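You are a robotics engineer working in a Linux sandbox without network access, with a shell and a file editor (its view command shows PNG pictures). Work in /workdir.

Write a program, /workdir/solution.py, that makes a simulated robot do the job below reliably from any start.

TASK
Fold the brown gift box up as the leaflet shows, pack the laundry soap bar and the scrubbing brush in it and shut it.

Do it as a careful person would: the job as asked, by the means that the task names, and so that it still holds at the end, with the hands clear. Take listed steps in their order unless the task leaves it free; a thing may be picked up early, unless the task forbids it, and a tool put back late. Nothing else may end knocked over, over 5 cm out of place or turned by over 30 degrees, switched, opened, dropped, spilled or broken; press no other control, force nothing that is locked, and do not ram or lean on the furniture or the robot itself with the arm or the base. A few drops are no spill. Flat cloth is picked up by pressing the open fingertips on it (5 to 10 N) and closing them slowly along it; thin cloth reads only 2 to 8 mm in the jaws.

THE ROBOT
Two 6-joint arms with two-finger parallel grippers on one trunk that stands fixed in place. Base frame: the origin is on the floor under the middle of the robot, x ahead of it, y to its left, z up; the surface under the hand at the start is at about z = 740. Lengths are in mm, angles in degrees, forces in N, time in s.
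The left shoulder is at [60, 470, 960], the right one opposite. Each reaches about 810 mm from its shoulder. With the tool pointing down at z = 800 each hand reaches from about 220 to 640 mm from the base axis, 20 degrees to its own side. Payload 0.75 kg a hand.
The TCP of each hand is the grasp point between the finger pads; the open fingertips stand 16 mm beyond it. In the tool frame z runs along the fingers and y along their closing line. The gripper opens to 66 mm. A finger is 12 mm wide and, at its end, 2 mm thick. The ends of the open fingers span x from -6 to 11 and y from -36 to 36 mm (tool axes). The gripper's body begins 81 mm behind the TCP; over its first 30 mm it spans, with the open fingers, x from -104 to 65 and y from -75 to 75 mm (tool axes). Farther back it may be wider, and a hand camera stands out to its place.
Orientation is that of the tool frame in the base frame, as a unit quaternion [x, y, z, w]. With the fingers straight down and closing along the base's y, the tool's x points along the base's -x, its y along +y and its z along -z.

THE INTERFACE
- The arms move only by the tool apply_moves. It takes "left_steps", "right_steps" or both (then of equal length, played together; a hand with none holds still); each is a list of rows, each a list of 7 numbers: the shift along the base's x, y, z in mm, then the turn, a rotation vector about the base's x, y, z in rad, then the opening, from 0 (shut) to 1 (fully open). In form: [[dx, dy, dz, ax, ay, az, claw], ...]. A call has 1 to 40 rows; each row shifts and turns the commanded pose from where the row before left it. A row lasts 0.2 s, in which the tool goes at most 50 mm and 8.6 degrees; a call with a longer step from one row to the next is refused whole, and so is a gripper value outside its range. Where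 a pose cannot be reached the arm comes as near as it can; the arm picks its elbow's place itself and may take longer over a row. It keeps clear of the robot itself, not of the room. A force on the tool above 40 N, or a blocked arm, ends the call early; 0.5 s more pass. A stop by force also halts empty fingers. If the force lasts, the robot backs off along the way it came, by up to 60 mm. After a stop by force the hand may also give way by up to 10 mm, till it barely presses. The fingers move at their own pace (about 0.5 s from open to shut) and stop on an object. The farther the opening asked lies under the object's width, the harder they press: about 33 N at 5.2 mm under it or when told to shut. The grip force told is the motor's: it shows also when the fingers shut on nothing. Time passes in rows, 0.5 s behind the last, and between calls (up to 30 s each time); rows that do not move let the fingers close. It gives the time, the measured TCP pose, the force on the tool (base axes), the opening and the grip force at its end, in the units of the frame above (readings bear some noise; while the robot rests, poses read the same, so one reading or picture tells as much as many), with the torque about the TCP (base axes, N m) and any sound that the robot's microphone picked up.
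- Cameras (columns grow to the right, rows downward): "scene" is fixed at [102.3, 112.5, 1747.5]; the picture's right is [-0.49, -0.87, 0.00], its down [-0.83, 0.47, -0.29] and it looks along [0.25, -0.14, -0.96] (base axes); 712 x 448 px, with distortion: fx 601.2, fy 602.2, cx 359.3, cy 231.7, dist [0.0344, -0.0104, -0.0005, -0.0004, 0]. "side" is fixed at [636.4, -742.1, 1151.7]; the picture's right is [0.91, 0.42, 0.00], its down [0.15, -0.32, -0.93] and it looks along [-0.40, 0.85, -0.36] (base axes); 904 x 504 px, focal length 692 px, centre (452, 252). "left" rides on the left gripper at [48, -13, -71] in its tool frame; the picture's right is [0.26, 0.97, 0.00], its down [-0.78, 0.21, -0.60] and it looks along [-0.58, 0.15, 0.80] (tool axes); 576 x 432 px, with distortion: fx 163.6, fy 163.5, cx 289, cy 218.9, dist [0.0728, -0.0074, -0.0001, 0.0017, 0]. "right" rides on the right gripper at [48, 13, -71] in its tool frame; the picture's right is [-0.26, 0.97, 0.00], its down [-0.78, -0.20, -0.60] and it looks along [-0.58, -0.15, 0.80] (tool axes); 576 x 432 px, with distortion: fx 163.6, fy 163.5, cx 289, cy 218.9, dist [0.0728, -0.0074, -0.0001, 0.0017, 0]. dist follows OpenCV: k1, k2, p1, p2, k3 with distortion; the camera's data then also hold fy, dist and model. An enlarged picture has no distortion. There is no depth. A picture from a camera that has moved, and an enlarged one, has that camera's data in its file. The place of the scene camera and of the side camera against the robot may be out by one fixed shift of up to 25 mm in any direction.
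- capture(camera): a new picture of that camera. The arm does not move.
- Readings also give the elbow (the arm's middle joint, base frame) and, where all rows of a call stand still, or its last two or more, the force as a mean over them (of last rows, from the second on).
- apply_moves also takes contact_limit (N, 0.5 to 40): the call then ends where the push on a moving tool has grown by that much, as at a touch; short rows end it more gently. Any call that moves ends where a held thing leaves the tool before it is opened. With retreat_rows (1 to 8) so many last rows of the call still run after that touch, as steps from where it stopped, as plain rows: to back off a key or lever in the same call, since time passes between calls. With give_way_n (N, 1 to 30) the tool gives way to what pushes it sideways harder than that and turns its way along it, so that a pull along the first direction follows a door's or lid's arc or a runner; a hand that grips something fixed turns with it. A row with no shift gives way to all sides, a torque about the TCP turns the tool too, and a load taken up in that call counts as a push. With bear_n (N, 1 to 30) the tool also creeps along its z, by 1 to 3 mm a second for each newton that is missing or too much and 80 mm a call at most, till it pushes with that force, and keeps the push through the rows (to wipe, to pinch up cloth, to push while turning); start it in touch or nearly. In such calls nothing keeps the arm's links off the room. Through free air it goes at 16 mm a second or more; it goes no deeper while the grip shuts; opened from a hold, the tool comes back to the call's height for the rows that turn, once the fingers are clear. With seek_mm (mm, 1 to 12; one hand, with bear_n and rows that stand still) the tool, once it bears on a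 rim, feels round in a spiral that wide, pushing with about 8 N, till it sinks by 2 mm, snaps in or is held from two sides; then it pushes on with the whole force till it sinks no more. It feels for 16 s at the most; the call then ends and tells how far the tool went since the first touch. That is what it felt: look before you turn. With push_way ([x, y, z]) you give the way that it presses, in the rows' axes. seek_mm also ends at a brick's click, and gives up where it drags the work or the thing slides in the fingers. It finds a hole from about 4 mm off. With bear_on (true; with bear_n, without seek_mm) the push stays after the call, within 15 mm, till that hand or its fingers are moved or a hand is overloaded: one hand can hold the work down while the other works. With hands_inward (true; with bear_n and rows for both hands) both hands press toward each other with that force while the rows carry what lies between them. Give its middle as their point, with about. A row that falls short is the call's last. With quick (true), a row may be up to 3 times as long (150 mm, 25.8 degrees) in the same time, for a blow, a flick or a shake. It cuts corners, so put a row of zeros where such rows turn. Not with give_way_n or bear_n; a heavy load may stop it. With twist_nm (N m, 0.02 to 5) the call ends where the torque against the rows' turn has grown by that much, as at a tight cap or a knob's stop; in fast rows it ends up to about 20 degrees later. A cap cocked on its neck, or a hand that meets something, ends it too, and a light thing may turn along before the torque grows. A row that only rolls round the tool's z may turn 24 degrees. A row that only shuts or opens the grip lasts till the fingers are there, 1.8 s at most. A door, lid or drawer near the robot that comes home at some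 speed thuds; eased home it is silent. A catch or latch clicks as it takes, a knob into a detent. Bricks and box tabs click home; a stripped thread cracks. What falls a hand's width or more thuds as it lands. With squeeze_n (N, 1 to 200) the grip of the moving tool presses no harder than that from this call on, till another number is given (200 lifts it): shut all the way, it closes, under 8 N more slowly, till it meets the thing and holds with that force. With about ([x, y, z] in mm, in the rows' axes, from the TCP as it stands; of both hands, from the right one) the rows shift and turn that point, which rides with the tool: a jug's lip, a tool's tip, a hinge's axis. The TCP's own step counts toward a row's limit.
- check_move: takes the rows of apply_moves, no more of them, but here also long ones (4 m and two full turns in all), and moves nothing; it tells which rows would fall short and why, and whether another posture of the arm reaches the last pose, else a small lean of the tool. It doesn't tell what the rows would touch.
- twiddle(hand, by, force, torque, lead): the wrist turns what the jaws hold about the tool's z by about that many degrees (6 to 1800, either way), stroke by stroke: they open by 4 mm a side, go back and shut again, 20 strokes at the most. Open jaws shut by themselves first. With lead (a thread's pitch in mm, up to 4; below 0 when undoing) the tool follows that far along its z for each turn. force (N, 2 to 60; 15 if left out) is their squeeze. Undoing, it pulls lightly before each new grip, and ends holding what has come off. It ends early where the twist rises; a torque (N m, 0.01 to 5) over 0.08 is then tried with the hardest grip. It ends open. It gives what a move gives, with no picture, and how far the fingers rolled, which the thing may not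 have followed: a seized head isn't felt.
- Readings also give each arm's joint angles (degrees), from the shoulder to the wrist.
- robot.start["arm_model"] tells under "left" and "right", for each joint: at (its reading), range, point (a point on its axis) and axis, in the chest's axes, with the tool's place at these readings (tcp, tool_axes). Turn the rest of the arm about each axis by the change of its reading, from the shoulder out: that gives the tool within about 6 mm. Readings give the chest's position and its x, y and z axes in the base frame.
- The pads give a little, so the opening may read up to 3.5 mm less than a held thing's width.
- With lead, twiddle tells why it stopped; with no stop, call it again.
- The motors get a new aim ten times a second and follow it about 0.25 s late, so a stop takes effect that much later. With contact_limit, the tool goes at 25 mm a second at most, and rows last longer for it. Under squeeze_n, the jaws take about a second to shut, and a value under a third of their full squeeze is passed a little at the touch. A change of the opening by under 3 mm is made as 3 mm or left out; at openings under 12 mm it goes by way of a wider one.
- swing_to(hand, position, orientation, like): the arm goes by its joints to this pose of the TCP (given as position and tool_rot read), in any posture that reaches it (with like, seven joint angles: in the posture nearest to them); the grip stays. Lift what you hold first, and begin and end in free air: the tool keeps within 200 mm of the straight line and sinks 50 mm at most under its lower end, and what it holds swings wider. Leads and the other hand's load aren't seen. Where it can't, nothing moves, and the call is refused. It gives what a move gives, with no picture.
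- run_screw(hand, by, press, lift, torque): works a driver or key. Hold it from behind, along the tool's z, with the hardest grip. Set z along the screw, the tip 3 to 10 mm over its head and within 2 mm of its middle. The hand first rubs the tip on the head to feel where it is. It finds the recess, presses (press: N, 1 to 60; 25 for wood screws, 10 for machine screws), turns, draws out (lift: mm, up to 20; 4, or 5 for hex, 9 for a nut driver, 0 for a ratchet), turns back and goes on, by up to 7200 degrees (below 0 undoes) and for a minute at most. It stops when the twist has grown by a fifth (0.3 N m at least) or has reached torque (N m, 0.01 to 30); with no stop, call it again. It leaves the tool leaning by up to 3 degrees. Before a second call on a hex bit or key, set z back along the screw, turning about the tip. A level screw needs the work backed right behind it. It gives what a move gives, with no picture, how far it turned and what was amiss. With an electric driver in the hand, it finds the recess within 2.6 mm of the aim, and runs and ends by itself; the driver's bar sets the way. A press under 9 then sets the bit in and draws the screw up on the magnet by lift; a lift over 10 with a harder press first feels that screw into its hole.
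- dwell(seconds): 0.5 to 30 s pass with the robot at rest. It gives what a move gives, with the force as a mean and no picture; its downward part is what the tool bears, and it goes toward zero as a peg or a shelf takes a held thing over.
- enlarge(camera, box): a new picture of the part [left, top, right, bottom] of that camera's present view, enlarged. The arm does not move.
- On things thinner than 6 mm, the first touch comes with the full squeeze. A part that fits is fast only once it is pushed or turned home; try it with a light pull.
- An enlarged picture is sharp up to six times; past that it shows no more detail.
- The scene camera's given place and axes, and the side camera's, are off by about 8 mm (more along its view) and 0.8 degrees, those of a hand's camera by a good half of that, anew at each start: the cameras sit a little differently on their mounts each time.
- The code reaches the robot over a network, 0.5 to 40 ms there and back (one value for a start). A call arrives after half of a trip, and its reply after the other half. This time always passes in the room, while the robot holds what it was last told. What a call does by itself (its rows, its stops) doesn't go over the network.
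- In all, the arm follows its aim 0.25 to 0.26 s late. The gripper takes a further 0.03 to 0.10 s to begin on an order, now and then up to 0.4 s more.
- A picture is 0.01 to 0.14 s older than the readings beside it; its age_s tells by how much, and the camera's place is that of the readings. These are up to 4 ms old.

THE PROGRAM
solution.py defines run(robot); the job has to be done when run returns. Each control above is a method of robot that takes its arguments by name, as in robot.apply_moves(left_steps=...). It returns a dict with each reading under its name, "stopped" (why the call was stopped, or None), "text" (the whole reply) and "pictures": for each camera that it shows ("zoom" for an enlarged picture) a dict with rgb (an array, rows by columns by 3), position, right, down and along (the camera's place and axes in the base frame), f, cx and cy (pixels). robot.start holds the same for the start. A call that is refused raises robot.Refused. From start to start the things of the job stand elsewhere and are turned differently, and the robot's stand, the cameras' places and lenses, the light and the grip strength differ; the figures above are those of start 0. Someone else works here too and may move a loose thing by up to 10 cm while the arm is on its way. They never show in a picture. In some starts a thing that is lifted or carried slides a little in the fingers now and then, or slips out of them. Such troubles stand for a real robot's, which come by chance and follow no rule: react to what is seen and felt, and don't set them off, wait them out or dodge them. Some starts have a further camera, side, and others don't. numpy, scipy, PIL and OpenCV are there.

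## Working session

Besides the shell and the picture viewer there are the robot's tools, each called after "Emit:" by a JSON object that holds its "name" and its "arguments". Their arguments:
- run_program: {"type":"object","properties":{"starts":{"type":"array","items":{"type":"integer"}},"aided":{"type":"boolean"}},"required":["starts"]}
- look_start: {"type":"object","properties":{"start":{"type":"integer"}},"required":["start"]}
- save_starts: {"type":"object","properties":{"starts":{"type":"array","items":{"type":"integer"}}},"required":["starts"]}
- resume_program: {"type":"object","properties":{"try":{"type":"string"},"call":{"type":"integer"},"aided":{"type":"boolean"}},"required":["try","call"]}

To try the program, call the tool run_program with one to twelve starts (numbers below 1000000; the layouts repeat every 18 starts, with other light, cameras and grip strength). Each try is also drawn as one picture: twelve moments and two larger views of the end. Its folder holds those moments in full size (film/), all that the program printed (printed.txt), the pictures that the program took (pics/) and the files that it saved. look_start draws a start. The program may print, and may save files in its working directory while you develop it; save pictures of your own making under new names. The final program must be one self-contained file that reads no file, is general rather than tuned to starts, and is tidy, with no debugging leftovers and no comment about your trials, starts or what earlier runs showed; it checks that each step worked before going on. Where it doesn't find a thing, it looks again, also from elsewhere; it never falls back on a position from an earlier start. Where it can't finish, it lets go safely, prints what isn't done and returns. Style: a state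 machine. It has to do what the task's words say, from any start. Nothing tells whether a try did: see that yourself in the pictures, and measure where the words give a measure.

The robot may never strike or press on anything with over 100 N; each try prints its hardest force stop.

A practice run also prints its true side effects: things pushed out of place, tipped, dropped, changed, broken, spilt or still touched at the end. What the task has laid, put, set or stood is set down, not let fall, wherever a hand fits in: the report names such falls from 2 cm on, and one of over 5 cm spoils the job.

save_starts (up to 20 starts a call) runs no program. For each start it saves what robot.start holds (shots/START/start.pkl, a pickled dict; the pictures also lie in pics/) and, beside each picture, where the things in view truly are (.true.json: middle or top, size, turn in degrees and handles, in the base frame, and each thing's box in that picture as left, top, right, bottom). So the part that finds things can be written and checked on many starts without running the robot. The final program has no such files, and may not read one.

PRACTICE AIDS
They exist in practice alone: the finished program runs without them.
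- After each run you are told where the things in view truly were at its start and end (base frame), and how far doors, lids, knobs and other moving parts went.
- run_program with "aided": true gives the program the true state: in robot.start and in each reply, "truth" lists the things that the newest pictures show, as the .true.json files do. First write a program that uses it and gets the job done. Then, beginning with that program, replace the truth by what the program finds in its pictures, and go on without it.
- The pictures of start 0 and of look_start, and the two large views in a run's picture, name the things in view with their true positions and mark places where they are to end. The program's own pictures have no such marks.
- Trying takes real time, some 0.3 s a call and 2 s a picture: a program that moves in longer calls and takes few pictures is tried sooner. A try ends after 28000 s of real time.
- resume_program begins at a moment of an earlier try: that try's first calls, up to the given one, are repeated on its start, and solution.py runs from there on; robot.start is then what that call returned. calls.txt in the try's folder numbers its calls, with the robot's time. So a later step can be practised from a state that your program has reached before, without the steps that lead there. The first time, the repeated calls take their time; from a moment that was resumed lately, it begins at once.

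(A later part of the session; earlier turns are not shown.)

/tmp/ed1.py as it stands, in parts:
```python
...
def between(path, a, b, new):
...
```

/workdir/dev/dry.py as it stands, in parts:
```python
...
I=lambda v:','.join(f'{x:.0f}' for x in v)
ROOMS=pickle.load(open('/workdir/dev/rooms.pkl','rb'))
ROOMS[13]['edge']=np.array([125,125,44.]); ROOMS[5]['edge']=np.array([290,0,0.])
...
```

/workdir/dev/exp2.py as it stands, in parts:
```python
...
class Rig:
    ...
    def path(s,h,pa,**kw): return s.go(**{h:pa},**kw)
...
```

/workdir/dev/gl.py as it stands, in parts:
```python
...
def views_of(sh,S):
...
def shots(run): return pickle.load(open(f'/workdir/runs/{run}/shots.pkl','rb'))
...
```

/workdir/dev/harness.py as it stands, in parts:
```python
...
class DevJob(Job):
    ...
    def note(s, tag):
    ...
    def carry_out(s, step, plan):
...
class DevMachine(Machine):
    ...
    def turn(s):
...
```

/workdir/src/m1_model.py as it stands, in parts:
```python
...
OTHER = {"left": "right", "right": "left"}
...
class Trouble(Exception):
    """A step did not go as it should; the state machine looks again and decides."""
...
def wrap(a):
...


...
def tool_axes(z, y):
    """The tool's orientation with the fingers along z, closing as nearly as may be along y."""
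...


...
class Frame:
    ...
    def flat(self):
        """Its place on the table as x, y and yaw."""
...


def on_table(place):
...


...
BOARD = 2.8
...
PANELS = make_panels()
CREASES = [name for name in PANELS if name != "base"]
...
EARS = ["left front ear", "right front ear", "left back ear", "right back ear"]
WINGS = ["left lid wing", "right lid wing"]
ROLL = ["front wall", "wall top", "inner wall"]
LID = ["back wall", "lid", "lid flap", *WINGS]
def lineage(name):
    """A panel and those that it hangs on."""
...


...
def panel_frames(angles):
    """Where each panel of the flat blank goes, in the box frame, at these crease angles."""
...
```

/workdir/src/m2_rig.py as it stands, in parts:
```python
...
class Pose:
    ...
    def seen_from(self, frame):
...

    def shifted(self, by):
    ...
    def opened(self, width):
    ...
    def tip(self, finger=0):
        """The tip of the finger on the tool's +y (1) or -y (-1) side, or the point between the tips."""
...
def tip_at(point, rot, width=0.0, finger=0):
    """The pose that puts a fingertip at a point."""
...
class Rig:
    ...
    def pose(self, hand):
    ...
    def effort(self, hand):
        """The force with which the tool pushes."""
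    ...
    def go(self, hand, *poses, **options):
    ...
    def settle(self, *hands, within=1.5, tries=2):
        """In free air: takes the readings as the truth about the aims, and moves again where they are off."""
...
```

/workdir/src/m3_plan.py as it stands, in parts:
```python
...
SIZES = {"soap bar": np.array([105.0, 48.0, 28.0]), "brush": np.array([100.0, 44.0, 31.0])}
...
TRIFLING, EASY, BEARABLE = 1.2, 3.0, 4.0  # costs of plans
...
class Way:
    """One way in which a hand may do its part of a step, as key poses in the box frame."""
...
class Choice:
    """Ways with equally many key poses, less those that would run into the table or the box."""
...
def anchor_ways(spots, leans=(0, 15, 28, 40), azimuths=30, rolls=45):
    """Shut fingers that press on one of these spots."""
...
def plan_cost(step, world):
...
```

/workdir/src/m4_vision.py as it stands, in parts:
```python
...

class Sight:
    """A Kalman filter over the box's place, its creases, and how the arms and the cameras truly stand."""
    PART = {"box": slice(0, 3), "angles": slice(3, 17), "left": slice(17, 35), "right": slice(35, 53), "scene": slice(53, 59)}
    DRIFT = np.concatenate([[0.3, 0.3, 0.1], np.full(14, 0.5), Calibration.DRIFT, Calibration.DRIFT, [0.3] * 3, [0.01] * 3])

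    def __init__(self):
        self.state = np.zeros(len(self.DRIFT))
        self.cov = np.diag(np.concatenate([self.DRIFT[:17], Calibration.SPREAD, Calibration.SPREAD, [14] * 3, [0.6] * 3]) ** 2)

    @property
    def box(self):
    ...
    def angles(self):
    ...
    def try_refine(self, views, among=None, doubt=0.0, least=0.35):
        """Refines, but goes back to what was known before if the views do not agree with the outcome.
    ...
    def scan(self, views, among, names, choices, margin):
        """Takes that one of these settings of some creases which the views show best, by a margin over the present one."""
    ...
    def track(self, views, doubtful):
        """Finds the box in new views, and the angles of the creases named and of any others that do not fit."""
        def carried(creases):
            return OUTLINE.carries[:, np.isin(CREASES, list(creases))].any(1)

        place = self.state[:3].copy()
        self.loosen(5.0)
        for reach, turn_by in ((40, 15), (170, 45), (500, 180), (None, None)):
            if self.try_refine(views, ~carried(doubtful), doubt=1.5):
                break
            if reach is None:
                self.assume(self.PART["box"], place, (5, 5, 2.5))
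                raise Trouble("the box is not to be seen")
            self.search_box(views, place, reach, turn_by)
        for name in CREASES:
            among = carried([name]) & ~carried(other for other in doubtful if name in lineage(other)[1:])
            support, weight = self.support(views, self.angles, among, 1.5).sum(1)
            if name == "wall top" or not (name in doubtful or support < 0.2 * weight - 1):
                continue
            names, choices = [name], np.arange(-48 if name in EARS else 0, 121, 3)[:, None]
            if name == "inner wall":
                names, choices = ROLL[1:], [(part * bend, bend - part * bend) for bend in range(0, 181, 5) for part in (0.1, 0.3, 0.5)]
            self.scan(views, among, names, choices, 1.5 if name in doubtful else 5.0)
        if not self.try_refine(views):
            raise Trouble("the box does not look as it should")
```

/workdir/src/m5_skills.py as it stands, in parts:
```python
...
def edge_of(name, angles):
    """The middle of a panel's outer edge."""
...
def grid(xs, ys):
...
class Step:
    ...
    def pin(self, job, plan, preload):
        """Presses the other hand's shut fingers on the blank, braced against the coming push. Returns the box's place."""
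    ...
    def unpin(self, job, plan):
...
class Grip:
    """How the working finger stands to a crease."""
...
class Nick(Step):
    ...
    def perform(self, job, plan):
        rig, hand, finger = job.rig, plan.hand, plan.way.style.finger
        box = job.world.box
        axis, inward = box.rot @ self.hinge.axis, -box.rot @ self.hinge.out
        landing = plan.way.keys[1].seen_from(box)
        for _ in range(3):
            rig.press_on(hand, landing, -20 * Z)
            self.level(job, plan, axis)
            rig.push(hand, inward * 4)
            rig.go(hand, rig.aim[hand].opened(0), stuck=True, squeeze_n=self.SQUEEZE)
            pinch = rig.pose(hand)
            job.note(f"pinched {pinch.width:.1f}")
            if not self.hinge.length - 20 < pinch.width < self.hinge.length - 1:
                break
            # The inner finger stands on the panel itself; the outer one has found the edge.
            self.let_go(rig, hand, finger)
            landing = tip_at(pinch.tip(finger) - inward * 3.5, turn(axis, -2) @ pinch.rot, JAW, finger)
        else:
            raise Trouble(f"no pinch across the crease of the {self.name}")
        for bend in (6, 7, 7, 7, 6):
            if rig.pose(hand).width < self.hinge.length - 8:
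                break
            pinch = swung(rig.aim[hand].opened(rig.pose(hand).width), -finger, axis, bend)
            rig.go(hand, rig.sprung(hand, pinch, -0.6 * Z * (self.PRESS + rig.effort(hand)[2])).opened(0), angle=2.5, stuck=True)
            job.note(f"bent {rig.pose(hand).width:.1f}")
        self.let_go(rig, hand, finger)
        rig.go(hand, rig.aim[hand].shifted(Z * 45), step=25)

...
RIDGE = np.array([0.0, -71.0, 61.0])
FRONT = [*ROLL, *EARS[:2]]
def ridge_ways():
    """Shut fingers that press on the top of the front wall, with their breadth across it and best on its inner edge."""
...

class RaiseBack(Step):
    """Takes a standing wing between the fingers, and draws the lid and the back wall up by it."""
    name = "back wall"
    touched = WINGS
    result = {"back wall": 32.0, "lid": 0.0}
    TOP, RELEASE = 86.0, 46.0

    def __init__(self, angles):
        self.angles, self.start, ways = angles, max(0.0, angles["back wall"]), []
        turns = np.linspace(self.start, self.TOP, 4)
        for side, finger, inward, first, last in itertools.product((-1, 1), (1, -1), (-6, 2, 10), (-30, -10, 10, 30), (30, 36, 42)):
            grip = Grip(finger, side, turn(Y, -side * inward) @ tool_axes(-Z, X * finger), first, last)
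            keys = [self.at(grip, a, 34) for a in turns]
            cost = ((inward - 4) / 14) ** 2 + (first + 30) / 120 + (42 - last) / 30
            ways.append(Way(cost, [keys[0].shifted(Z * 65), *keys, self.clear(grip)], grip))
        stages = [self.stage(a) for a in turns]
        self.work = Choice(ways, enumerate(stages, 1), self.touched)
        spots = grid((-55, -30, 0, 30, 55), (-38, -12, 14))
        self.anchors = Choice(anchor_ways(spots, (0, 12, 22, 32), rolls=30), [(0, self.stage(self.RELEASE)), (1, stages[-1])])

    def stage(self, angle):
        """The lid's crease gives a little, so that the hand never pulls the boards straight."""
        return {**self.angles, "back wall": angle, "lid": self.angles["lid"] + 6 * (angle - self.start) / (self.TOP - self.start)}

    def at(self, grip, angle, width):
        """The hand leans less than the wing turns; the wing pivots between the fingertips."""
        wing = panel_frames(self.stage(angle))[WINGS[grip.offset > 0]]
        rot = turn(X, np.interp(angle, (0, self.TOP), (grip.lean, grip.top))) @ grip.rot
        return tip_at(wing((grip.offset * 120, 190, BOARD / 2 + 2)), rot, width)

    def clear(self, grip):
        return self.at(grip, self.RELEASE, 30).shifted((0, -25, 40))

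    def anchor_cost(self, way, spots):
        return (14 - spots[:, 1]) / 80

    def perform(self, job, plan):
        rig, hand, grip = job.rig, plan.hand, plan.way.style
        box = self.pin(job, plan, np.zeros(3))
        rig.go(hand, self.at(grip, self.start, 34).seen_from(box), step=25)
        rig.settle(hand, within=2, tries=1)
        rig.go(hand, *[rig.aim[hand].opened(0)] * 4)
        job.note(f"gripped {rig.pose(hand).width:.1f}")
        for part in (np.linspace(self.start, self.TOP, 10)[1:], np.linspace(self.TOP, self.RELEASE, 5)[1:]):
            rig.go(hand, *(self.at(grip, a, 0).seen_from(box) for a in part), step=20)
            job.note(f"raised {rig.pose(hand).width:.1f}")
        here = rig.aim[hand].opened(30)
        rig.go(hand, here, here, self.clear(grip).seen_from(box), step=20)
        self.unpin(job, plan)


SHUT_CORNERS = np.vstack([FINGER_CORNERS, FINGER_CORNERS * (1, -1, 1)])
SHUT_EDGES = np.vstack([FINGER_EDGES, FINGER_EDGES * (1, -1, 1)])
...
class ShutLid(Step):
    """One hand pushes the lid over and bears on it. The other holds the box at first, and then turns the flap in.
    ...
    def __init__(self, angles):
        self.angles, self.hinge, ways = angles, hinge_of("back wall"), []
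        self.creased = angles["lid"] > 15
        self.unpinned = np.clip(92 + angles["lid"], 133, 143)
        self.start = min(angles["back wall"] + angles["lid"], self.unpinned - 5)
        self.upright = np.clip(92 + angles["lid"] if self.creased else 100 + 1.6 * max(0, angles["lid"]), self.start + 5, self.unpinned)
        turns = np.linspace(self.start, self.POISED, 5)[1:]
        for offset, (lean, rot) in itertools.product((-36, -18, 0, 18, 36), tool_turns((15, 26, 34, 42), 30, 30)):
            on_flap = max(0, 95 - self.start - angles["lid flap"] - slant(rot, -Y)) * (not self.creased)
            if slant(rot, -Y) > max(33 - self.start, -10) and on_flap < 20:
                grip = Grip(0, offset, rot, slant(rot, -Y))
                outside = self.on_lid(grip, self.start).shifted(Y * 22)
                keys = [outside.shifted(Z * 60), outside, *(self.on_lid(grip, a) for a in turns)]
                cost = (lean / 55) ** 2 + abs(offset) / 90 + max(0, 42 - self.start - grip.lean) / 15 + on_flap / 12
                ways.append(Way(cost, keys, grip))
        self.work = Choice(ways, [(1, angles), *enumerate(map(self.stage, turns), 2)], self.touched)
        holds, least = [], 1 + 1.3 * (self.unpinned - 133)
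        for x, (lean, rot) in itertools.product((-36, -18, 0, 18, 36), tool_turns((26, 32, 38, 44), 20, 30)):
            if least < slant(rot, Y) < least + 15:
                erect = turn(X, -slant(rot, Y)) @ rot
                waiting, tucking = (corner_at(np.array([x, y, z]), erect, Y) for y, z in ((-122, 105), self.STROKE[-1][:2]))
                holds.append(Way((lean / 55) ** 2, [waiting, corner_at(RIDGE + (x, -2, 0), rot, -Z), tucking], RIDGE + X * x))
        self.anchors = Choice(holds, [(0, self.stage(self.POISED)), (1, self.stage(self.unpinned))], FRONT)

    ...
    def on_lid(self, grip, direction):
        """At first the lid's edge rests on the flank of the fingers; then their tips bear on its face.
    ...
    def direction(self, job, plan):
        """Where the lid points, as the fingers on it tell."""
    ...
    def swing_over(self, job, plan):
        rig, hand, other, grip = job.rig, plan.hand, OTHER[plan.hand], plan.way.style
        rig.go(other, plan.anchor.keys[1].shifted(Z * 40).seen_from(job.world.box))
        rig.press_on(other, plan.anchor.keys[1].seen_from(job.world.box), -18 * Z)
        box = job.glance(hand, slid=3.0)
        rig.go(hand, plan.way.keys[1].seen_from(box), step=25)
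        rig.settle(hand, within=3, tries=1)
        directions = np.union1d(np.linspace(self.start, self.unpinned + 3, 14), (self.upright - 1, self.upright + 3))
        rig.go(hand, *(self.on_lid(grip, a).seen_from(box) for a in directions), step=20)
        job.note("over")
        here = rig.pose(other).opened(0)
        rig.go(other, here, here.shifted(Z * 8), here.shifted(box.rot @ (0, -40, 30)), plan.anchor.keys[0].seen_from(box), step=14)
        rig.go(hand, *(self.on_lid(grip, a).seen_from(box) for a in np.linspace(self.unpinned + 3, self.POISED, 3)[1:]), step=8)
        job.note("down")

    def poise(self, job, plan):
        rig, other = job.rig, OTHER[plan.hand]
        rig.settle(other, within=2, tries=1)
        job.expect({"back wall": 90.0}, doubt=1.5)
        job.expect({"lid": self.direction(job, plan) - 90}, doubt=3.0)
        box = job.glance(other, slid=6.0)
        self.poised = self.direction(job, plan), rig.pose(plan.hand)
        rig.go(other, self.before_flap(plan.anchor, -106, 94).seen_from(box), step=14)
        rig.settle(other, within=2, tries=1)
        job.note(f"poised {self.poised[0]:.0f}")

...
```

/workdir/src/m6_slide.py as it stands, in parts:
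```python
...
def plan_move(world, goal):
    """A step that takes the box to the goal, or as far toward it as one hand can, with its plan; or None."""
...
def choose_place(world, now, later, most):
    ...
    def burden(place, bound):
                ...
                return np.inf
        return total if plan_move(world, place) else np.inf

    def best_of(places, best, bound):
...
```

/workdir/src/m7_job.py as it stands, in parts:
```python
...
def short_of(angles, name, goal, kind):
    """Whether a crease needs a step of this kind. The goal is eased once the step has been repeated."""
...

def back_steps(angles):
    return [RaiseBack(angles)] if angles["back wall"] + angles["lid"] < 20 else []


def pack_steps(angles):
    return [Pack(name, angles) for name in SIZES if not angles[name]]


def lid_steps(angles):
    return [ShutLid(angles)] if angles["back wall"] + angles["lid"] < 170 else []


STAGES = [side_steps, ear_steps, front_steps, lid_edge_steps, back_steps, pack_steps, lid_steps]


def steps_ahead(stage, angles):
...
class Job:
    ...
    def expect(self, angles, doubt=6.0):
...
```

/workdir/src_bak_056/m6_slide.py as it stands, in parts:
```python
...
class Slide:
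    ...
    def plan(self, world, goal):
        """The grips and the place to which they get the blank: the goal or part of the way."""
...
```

```bash
cd /workdir; cat > /tmp/e2.py <<'EOF'
import sys; sys.path.insert(0,'/workdir/dev'); from ed import *
# D: joint scan
between(V,'''        for name in CREASES:
            among = carried([name])''','''        if not self.try_refine(views):''','''        for name in CREASES:
            names, choices = CHAINS.get(name, ([name], np.arange(-48 if name in EARS else 0, 121, 3)[:, None]))
            among = carried(names) & ~carried(other for other in doubtful if name in lineage(other)[1:])
            support, weight = self.support(views, self.angles, among, 1.5).sum(1)
            if names and (set(names) & set(doubtful) or support < 0.2 * weight - 1):
                self.scan(views, among, names, choices, 1.5 if name in doubtful else 5.0)
''')
sub(V,'''

class Sight:''','''
# Narrow panels show too little of themselves. Their creases are sought together with the next, among these settings.
CHAINS = {"wall top": ([], []), "back wall": ([], []),
          "inner wall": (ROLL[1:], [(part * bend, bend - part * bend) for bend in range(0, 181, 5) for part in (0.1, 0.3, 0.5)]),
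          "lid": (LID[:2], [(back, lid) for back in range(0, 91, 6) for lid in np.arange(-5, 48 if back < 90 else 96, 2.5)])}


class Sight:''')
# B: RaiseBack
between(K,'class RaiseBack(Step):','SHUT_CORNERS = ','''class RaiseBack(Step):
    """Takes a standing wing between the fingers, draws the lid and the back wall up by it, and leaves it leaning inward."""
    name = "back wall"
    touched = [*WINGS, *FRONT]
    TOP, INWARD = 86.0, 10.0

    def __init__(self, angles, wings=WINGS):
        self.angles, self.start, ways = angles, np.clip(angles["back wall"], 0, self.TOP - 8), []
        self.release = max(46.0, self.start)
        self.result = {"back wall": max(27.0, self.start), "lid": angles["lid"], **{f"{wing} splayed": 0 for wing in wings}}
        turns, sides = np.linspace(self.start, self.TOP, 4), [PANELS[wing].out[0] for wing in wings]
        for side, finger, inward, first, last in itertools.product(sides, (1, -1), (-6, 2, 10), (-30, -10, 10, 30), (30, 36, 42)):
            grip = Grip(finger, side, turn(Y, -side * inward) @ tool_axes(-Z, X * finger), first, last)
            keys = [self.at(grip, a, 34) for a in turns]
            cost = ((inward - 4) / 14) ** 2 + (first + 30) / 120 + (42 - last) / 30
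            ways.append(Way(cost, [keys[0].shifted(turn(X, self.start / 2) @ Z * 65), *keys, self.clear(grip)], grip))
        stages = [self.stage(a) for a in turns]
        self.work = Choice(ways, enumerate(stages, 1), WINGS)
        if any(angles[name] for name in SIZES):
            holds = [Way(way.cost, way.keys, way.style) for way in ridge_ways((0, 14, 27, 38, 44), 44)]
        else:
            holds = anchor_ways(grid((-55, -30, 0, 30, 55), (-38, -12, 14)), (0, 12, 22, 32), rolls=30)
        self.anchors = Choice(holds, [(0, self.stage(self.release)), (1, stages[-1])], FRONT if holds[0].style[2] > 9 else ())

    def stage(self, angle):
        """The lid's crease gives a little, so that the hand never pulls the boards straight."""
        return {**self.angles, "back wall": angle, "lid": self.angles["lid"] + 6 * (angle - self.start) / (self.TOP - self.start)}

    def at(self, grip, angle, width, inward=0.0):
        """The hand leans less than the wing turns; the wing pivots between the fingertips."""
        wing = panel_frames(self.stage(angle))[WINGS[int(grip.offset > 0)]]
        rot = turn(X, np.interp(angle, (0, self.TOP), (grip.lean, grip.top))) @ grip.rot
        return tip_at(wing((grip.offset * 120, 190, BOARD / 2 + 2)) - X * grip.offset * inward, rot, width)

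    def clear(self, grip):
        return self.at(grip, self.release, 30, self.INWARD).shifted((0, -25, 40))

    def anchor_cost(self, way, spots):
        return np.minimum((14 - spots[:, 1]) / 80, 0.65)

    def perform(self, job, plan):
        rig, hand, grip = job.rig, plan.hand, plan.way.style
        box = self.pin(job, plan, np.zeros(3))
        rig.go(hand, self.at(grip, self.start, 34).seen_from(box), step=25)
        rig.settle(hand, within=2, tries=1)
        rig.go(hand, *[rig.aim[hand].opened(0)] * 4)
        job.note(f"gripped {rig.pose(hand).width:.1f}")
        rig.go(hand, *(self.at(grip, a, 0).seen_from(box) for a in np.linspace(self.start, self.TOP, 10)[1:]), step=20)
        job.note(f"raised {rig.pose(hand).width:.1f}")
        lowering = np.linspace((self.TOP, 0), (self.release, self.INWARD), 5)[1:]
        rig.go(hand, *(self.at(grip, a, 0, inward).seen_from(box) for a, inward in lowering), step=20)
        job.note(f"lowered {rig.pose(hand).width:.1f}")
        here = rig.aim[hand].opened(30)
        rig.go(hand, here, here, self.clear(grip).seen_from(box), step=20)
        self.unpin(job, plan)


''')
sub(K,'''        if any(angles[name] for name in SIZES):
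            holds = [Way(way.cost, way.keys, way.style) for way in ridge_ways((0, 14, 27, 38, 44), 44)]
        else:
            holds = anchor_ways(grid((-55, -30, 0, 30, 55), (-38, -12, 14)), (0, 12, 22, 32), rolls=30)
        self.anchors = Choice(holds, [(0, self.stage(self.release)), (1, stages[-1])], FRONT if holds[0].style[2] > 9 else ())
''','''        packed = any(angles[name] for name in SIZES)
        spots = [RIDGE + X * x for x in (-55, -25, 0, 25, 55)] if packed else grid((-55, -30, 0, 30, 55), (-38, -12, 14))
        holds = anchor_ways(spots, (0, 12, 22, 32), rolls=30)
        self.anchors = Choice(holds, [(0, self.stage(self.release)), (1, stages[-1])], FRONT if packed else ())
''')
sub(K,'touched = [*WINGS, *FRONT]\n    TOP, INWARD','touched = WINGS\n    TOP, INWARD')
sub(K,'self.work = Choice(ways, enumerate(stages, 1), WINGS)','self.work = Choice(ways, enumerate(stages, 1), self.touched)')
between(J,'def back_steps(angles):','def pack_steps','''def back_steps(angles):
    slope = angles["back wall"] + angles["lid"]
    return [RaiseBack(angles)] if short_of({**angles, "back wall": slope}, "back wall", 17, RaiseBack) else []


''')
between(J,'def lid_steps(angles):','STAGES = ','''def lid_steps(angles):
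    if angles["back wall"] + angles["lid"] > 170:
        return []
    return [RaiseBack(angles, [wing]) for wing in WINGS if angles.get(f"{wing} splayed")] or back_steps(angles) or [ShutLid(angles)]


''')
# C: ShutLid
sub(K,'''                outside = self.on_lid(grip, self.start).shifted(Y * 22)
''','''                outside = self.on_lid(grip, self.start)
                outside = outside.shifted(Y * (24 + max(0, overhang - outside.tip()[1])))
''')
sub(K,'''        turns = np.linspace(self.start, self.POISED, 5)[1:]
''','''        turns = np.linspace(self.start, self.POISED, 5)[1:]
        overhang = max(edge_of(name, angles)[1] for name in self.touched)
''')
sub(K,'''        job.note("over")
''','''        job.note("over")
        if rig.effort(hand) @ box.rot @ (0, -1, -1) > 12.5:
            self.jammed(job, plan)
''')
sub(K,'''    def poise(self, job, plan):
        rig, other = job.rig, OTHER[plan.hand]
''','''    def jammed(self, job, plan):
        """Lets the lid come up again. A wing that leans outward has come down on the side."""
        job.rig.go(plan.hand, *(self.on_lid(plan.way.style, a).seen_from(job.world.box) for a in (130, 120, 110, 100)), step=12)
        job.expect({f"{wing} splayed": 1 for wing in WINGS})
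        raise Trouble("the wings do not go in")

    def poise(self, job, plan):
        rig, other = job.rig, OTHER[plan.hand]
        if self.direction(job, plan) < self.POISED - 12:
            self.jammed(job, plan)
''')
# A: places with a margin
sub(S,'''        return total if plan_move(world, place) else np.inf
''','''        for miss in ((9, 9, 2), (9, -9, -2), (-9, 9, -2), (-9, -9, 2)):
            total += 1.5 * all(plan_cost(step, replace(world, box=on_table(place + miss))) >= BEARABLE for step in now)
        return total if total < bound and plan_move(world, place) else np.inf
''')
sub(J,'''        for _ in range(3):
            off = self.world.box.flat() - goal
            if np.hypot(*off[:2]) < 14 and abs(wrap(off[2])) < 5 or not (move := plan_move(self.world, goal)):
                return
            self.carry_out(*move)
''','''        for _ in range(3):
            if move := plan_move(self.world, goal):
                self.carry_out(*move)
            off = self.world.box.flat() - goal
            if not move or np.hypot(*off[:2]) < 14 and abs(wrap(off[2])) < 5:
                return
''')
EOF
python3 /tmp/e2.py; cd dev; cat > g13.py <<'EOF'
# replays the surveys in which the lid is doubtful
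from gl import *
for run in sys.argv[1:]:
    out=[]
    for k,sh in enumerate(shots(run)):
        if sh['tag']!='survey' or 'lid' not in sh['doubtful']: continue
        S=Sight(); S.state,S.cov=[a.copy() for a in sh['before']]; V=views_of({**sh,'views':sh['views'][-3:]},S); t=time.time()
        try: S.track(V,sh['doubtful'])
        except Trouble as e: out.append(str(e))
        T=sh['truth']; A=S.angles; O=dict(zip(CREASES,sh['after'][3:17]))
        out.append(f"k{k} true {T['back wall']['now']:.0f}/{T['lid']['now']:.0f}/{T['lid flap']['now']:.0f} old {O['back wall']:.0f}/{O['lid']:.0f}/{O['lid flap']:.0f} new {A['back wall']:.0f}/{A['lid']:.0f}/{A['lid flap']:.0f} {time.time()-t:.0f}s;")
    print(run,*out,flush=True)
EOF
(timeout 570 python3 g13.py 070_start{27,24,20,22,23} 069_start0 > /tmp/a1.txt &  timeout 570 python3 g13.py 070_start{28,33,25,31,34,35} > /tmp/a2.txt; wait); cat /tmp/a1.txt /tmp/a2.txt
```

```text
070_start27 k86 true 28/-0/47 old 27/0/45 new 26/2/45 3s; k100 true 44/18/48 old 29/48/43 new 40/22/35 2s; k104 true 44/20/48 old 39/27/12 new 42/22/44 2s; k110 true 44/20/48 old 102/78/91 new 45/18/45 2s;
070_start24 k74 true 22/-1/52 old 18/5/51 new 18/6/51 2s; k86 true 11/-3/48 old 8/0/45 new 8/-0/45 2s;
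070_start20 k83 true 26/-0/54 old 23/5/50 new 22/7/50 2s; k95 true 88/95/85 old 85/91/67 new 91/88/90 2s;
070_start22 k79 true 23/-1/50 old 20/3/49 new 22/0/49 2s; k89 true 88/95/85 old 89/88/76 new 89/88/76 2s;
070_start23 k69 true 28/-0/47 old 26/2/42 new 28/-1/45 2s; k79 true 88/95/85 old 87/88/78 new 87/91/81 2s;
069_start0 k69 true 23/-1/53 old 22/2/52 new 20/4/52 2s; k83 true 88/95/85 old 86/91/90 new 86/90/90 2s;
070_start28 k69 true 27/-1/51 old 26/1/48 new 25/1/48 3s; k81 true 46/21/51 old 51/17/50 new 50/18/50 2s; k85 true 65/20/51 old 45/24/44 new 49/19/46 2s; k89 true 41/19/51 old 37/23/52 new 38/22/48 2s; k95 true 46/21/51 old 44/28/46 new 54/15/50 3s;
070_start33 k72 true 28/-0/45 old 26/1/44 new 26/1/44 2s; k82 true 17/-3/43 old 16/0/18 new 17/-2/43 2s; k87 true 7/-3/40 old 7/-2/37 new 7/-2/35 2s;
070_start25 k82 true 27/-0/51 old 25/1/50 new 24/1/50 2s; k92 true 88/95/85 old 89/88/73 new 89/88/74 2s;
070_start31 k80 true 27/-1/51 old 26/-0/49 new 27/-1/49 2s; k92 true 88/95/85 old 85/91/89 new 84/49/47 2s;
070_start34 k74 true 26/-1/47 old 23/2/45 new 23/2/45 2s; k84 true 88/95/85 old 86/92/76 new 85/92/90 2s;
070_start35 k86 true 26/-1/52 old 25/0/50 new 24/1/50 2s; k96 true 88/95/85 old 87/91/77 new 87/91/78 2s;
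```

```bash
cd /workdir; ls; wc -l src/*.py
```

```text
__pycache__
dev
pics
runs
shots
solution.py
src
src_bak_053
src_bak_056
src_bak_057
src_bak_066
src_bak_067
src_bak_068
src_bak_069
start0
   269 src/m1_model.py
   243 src/m2_rig.py
   226 src/m3_plan.py
   468 src/m4_vision.py
   751 src/m5_skills.py
   354 src/m6_slide.py
   326 src/m7_job.py
   100 src/m8_states.py
  2737 total
```

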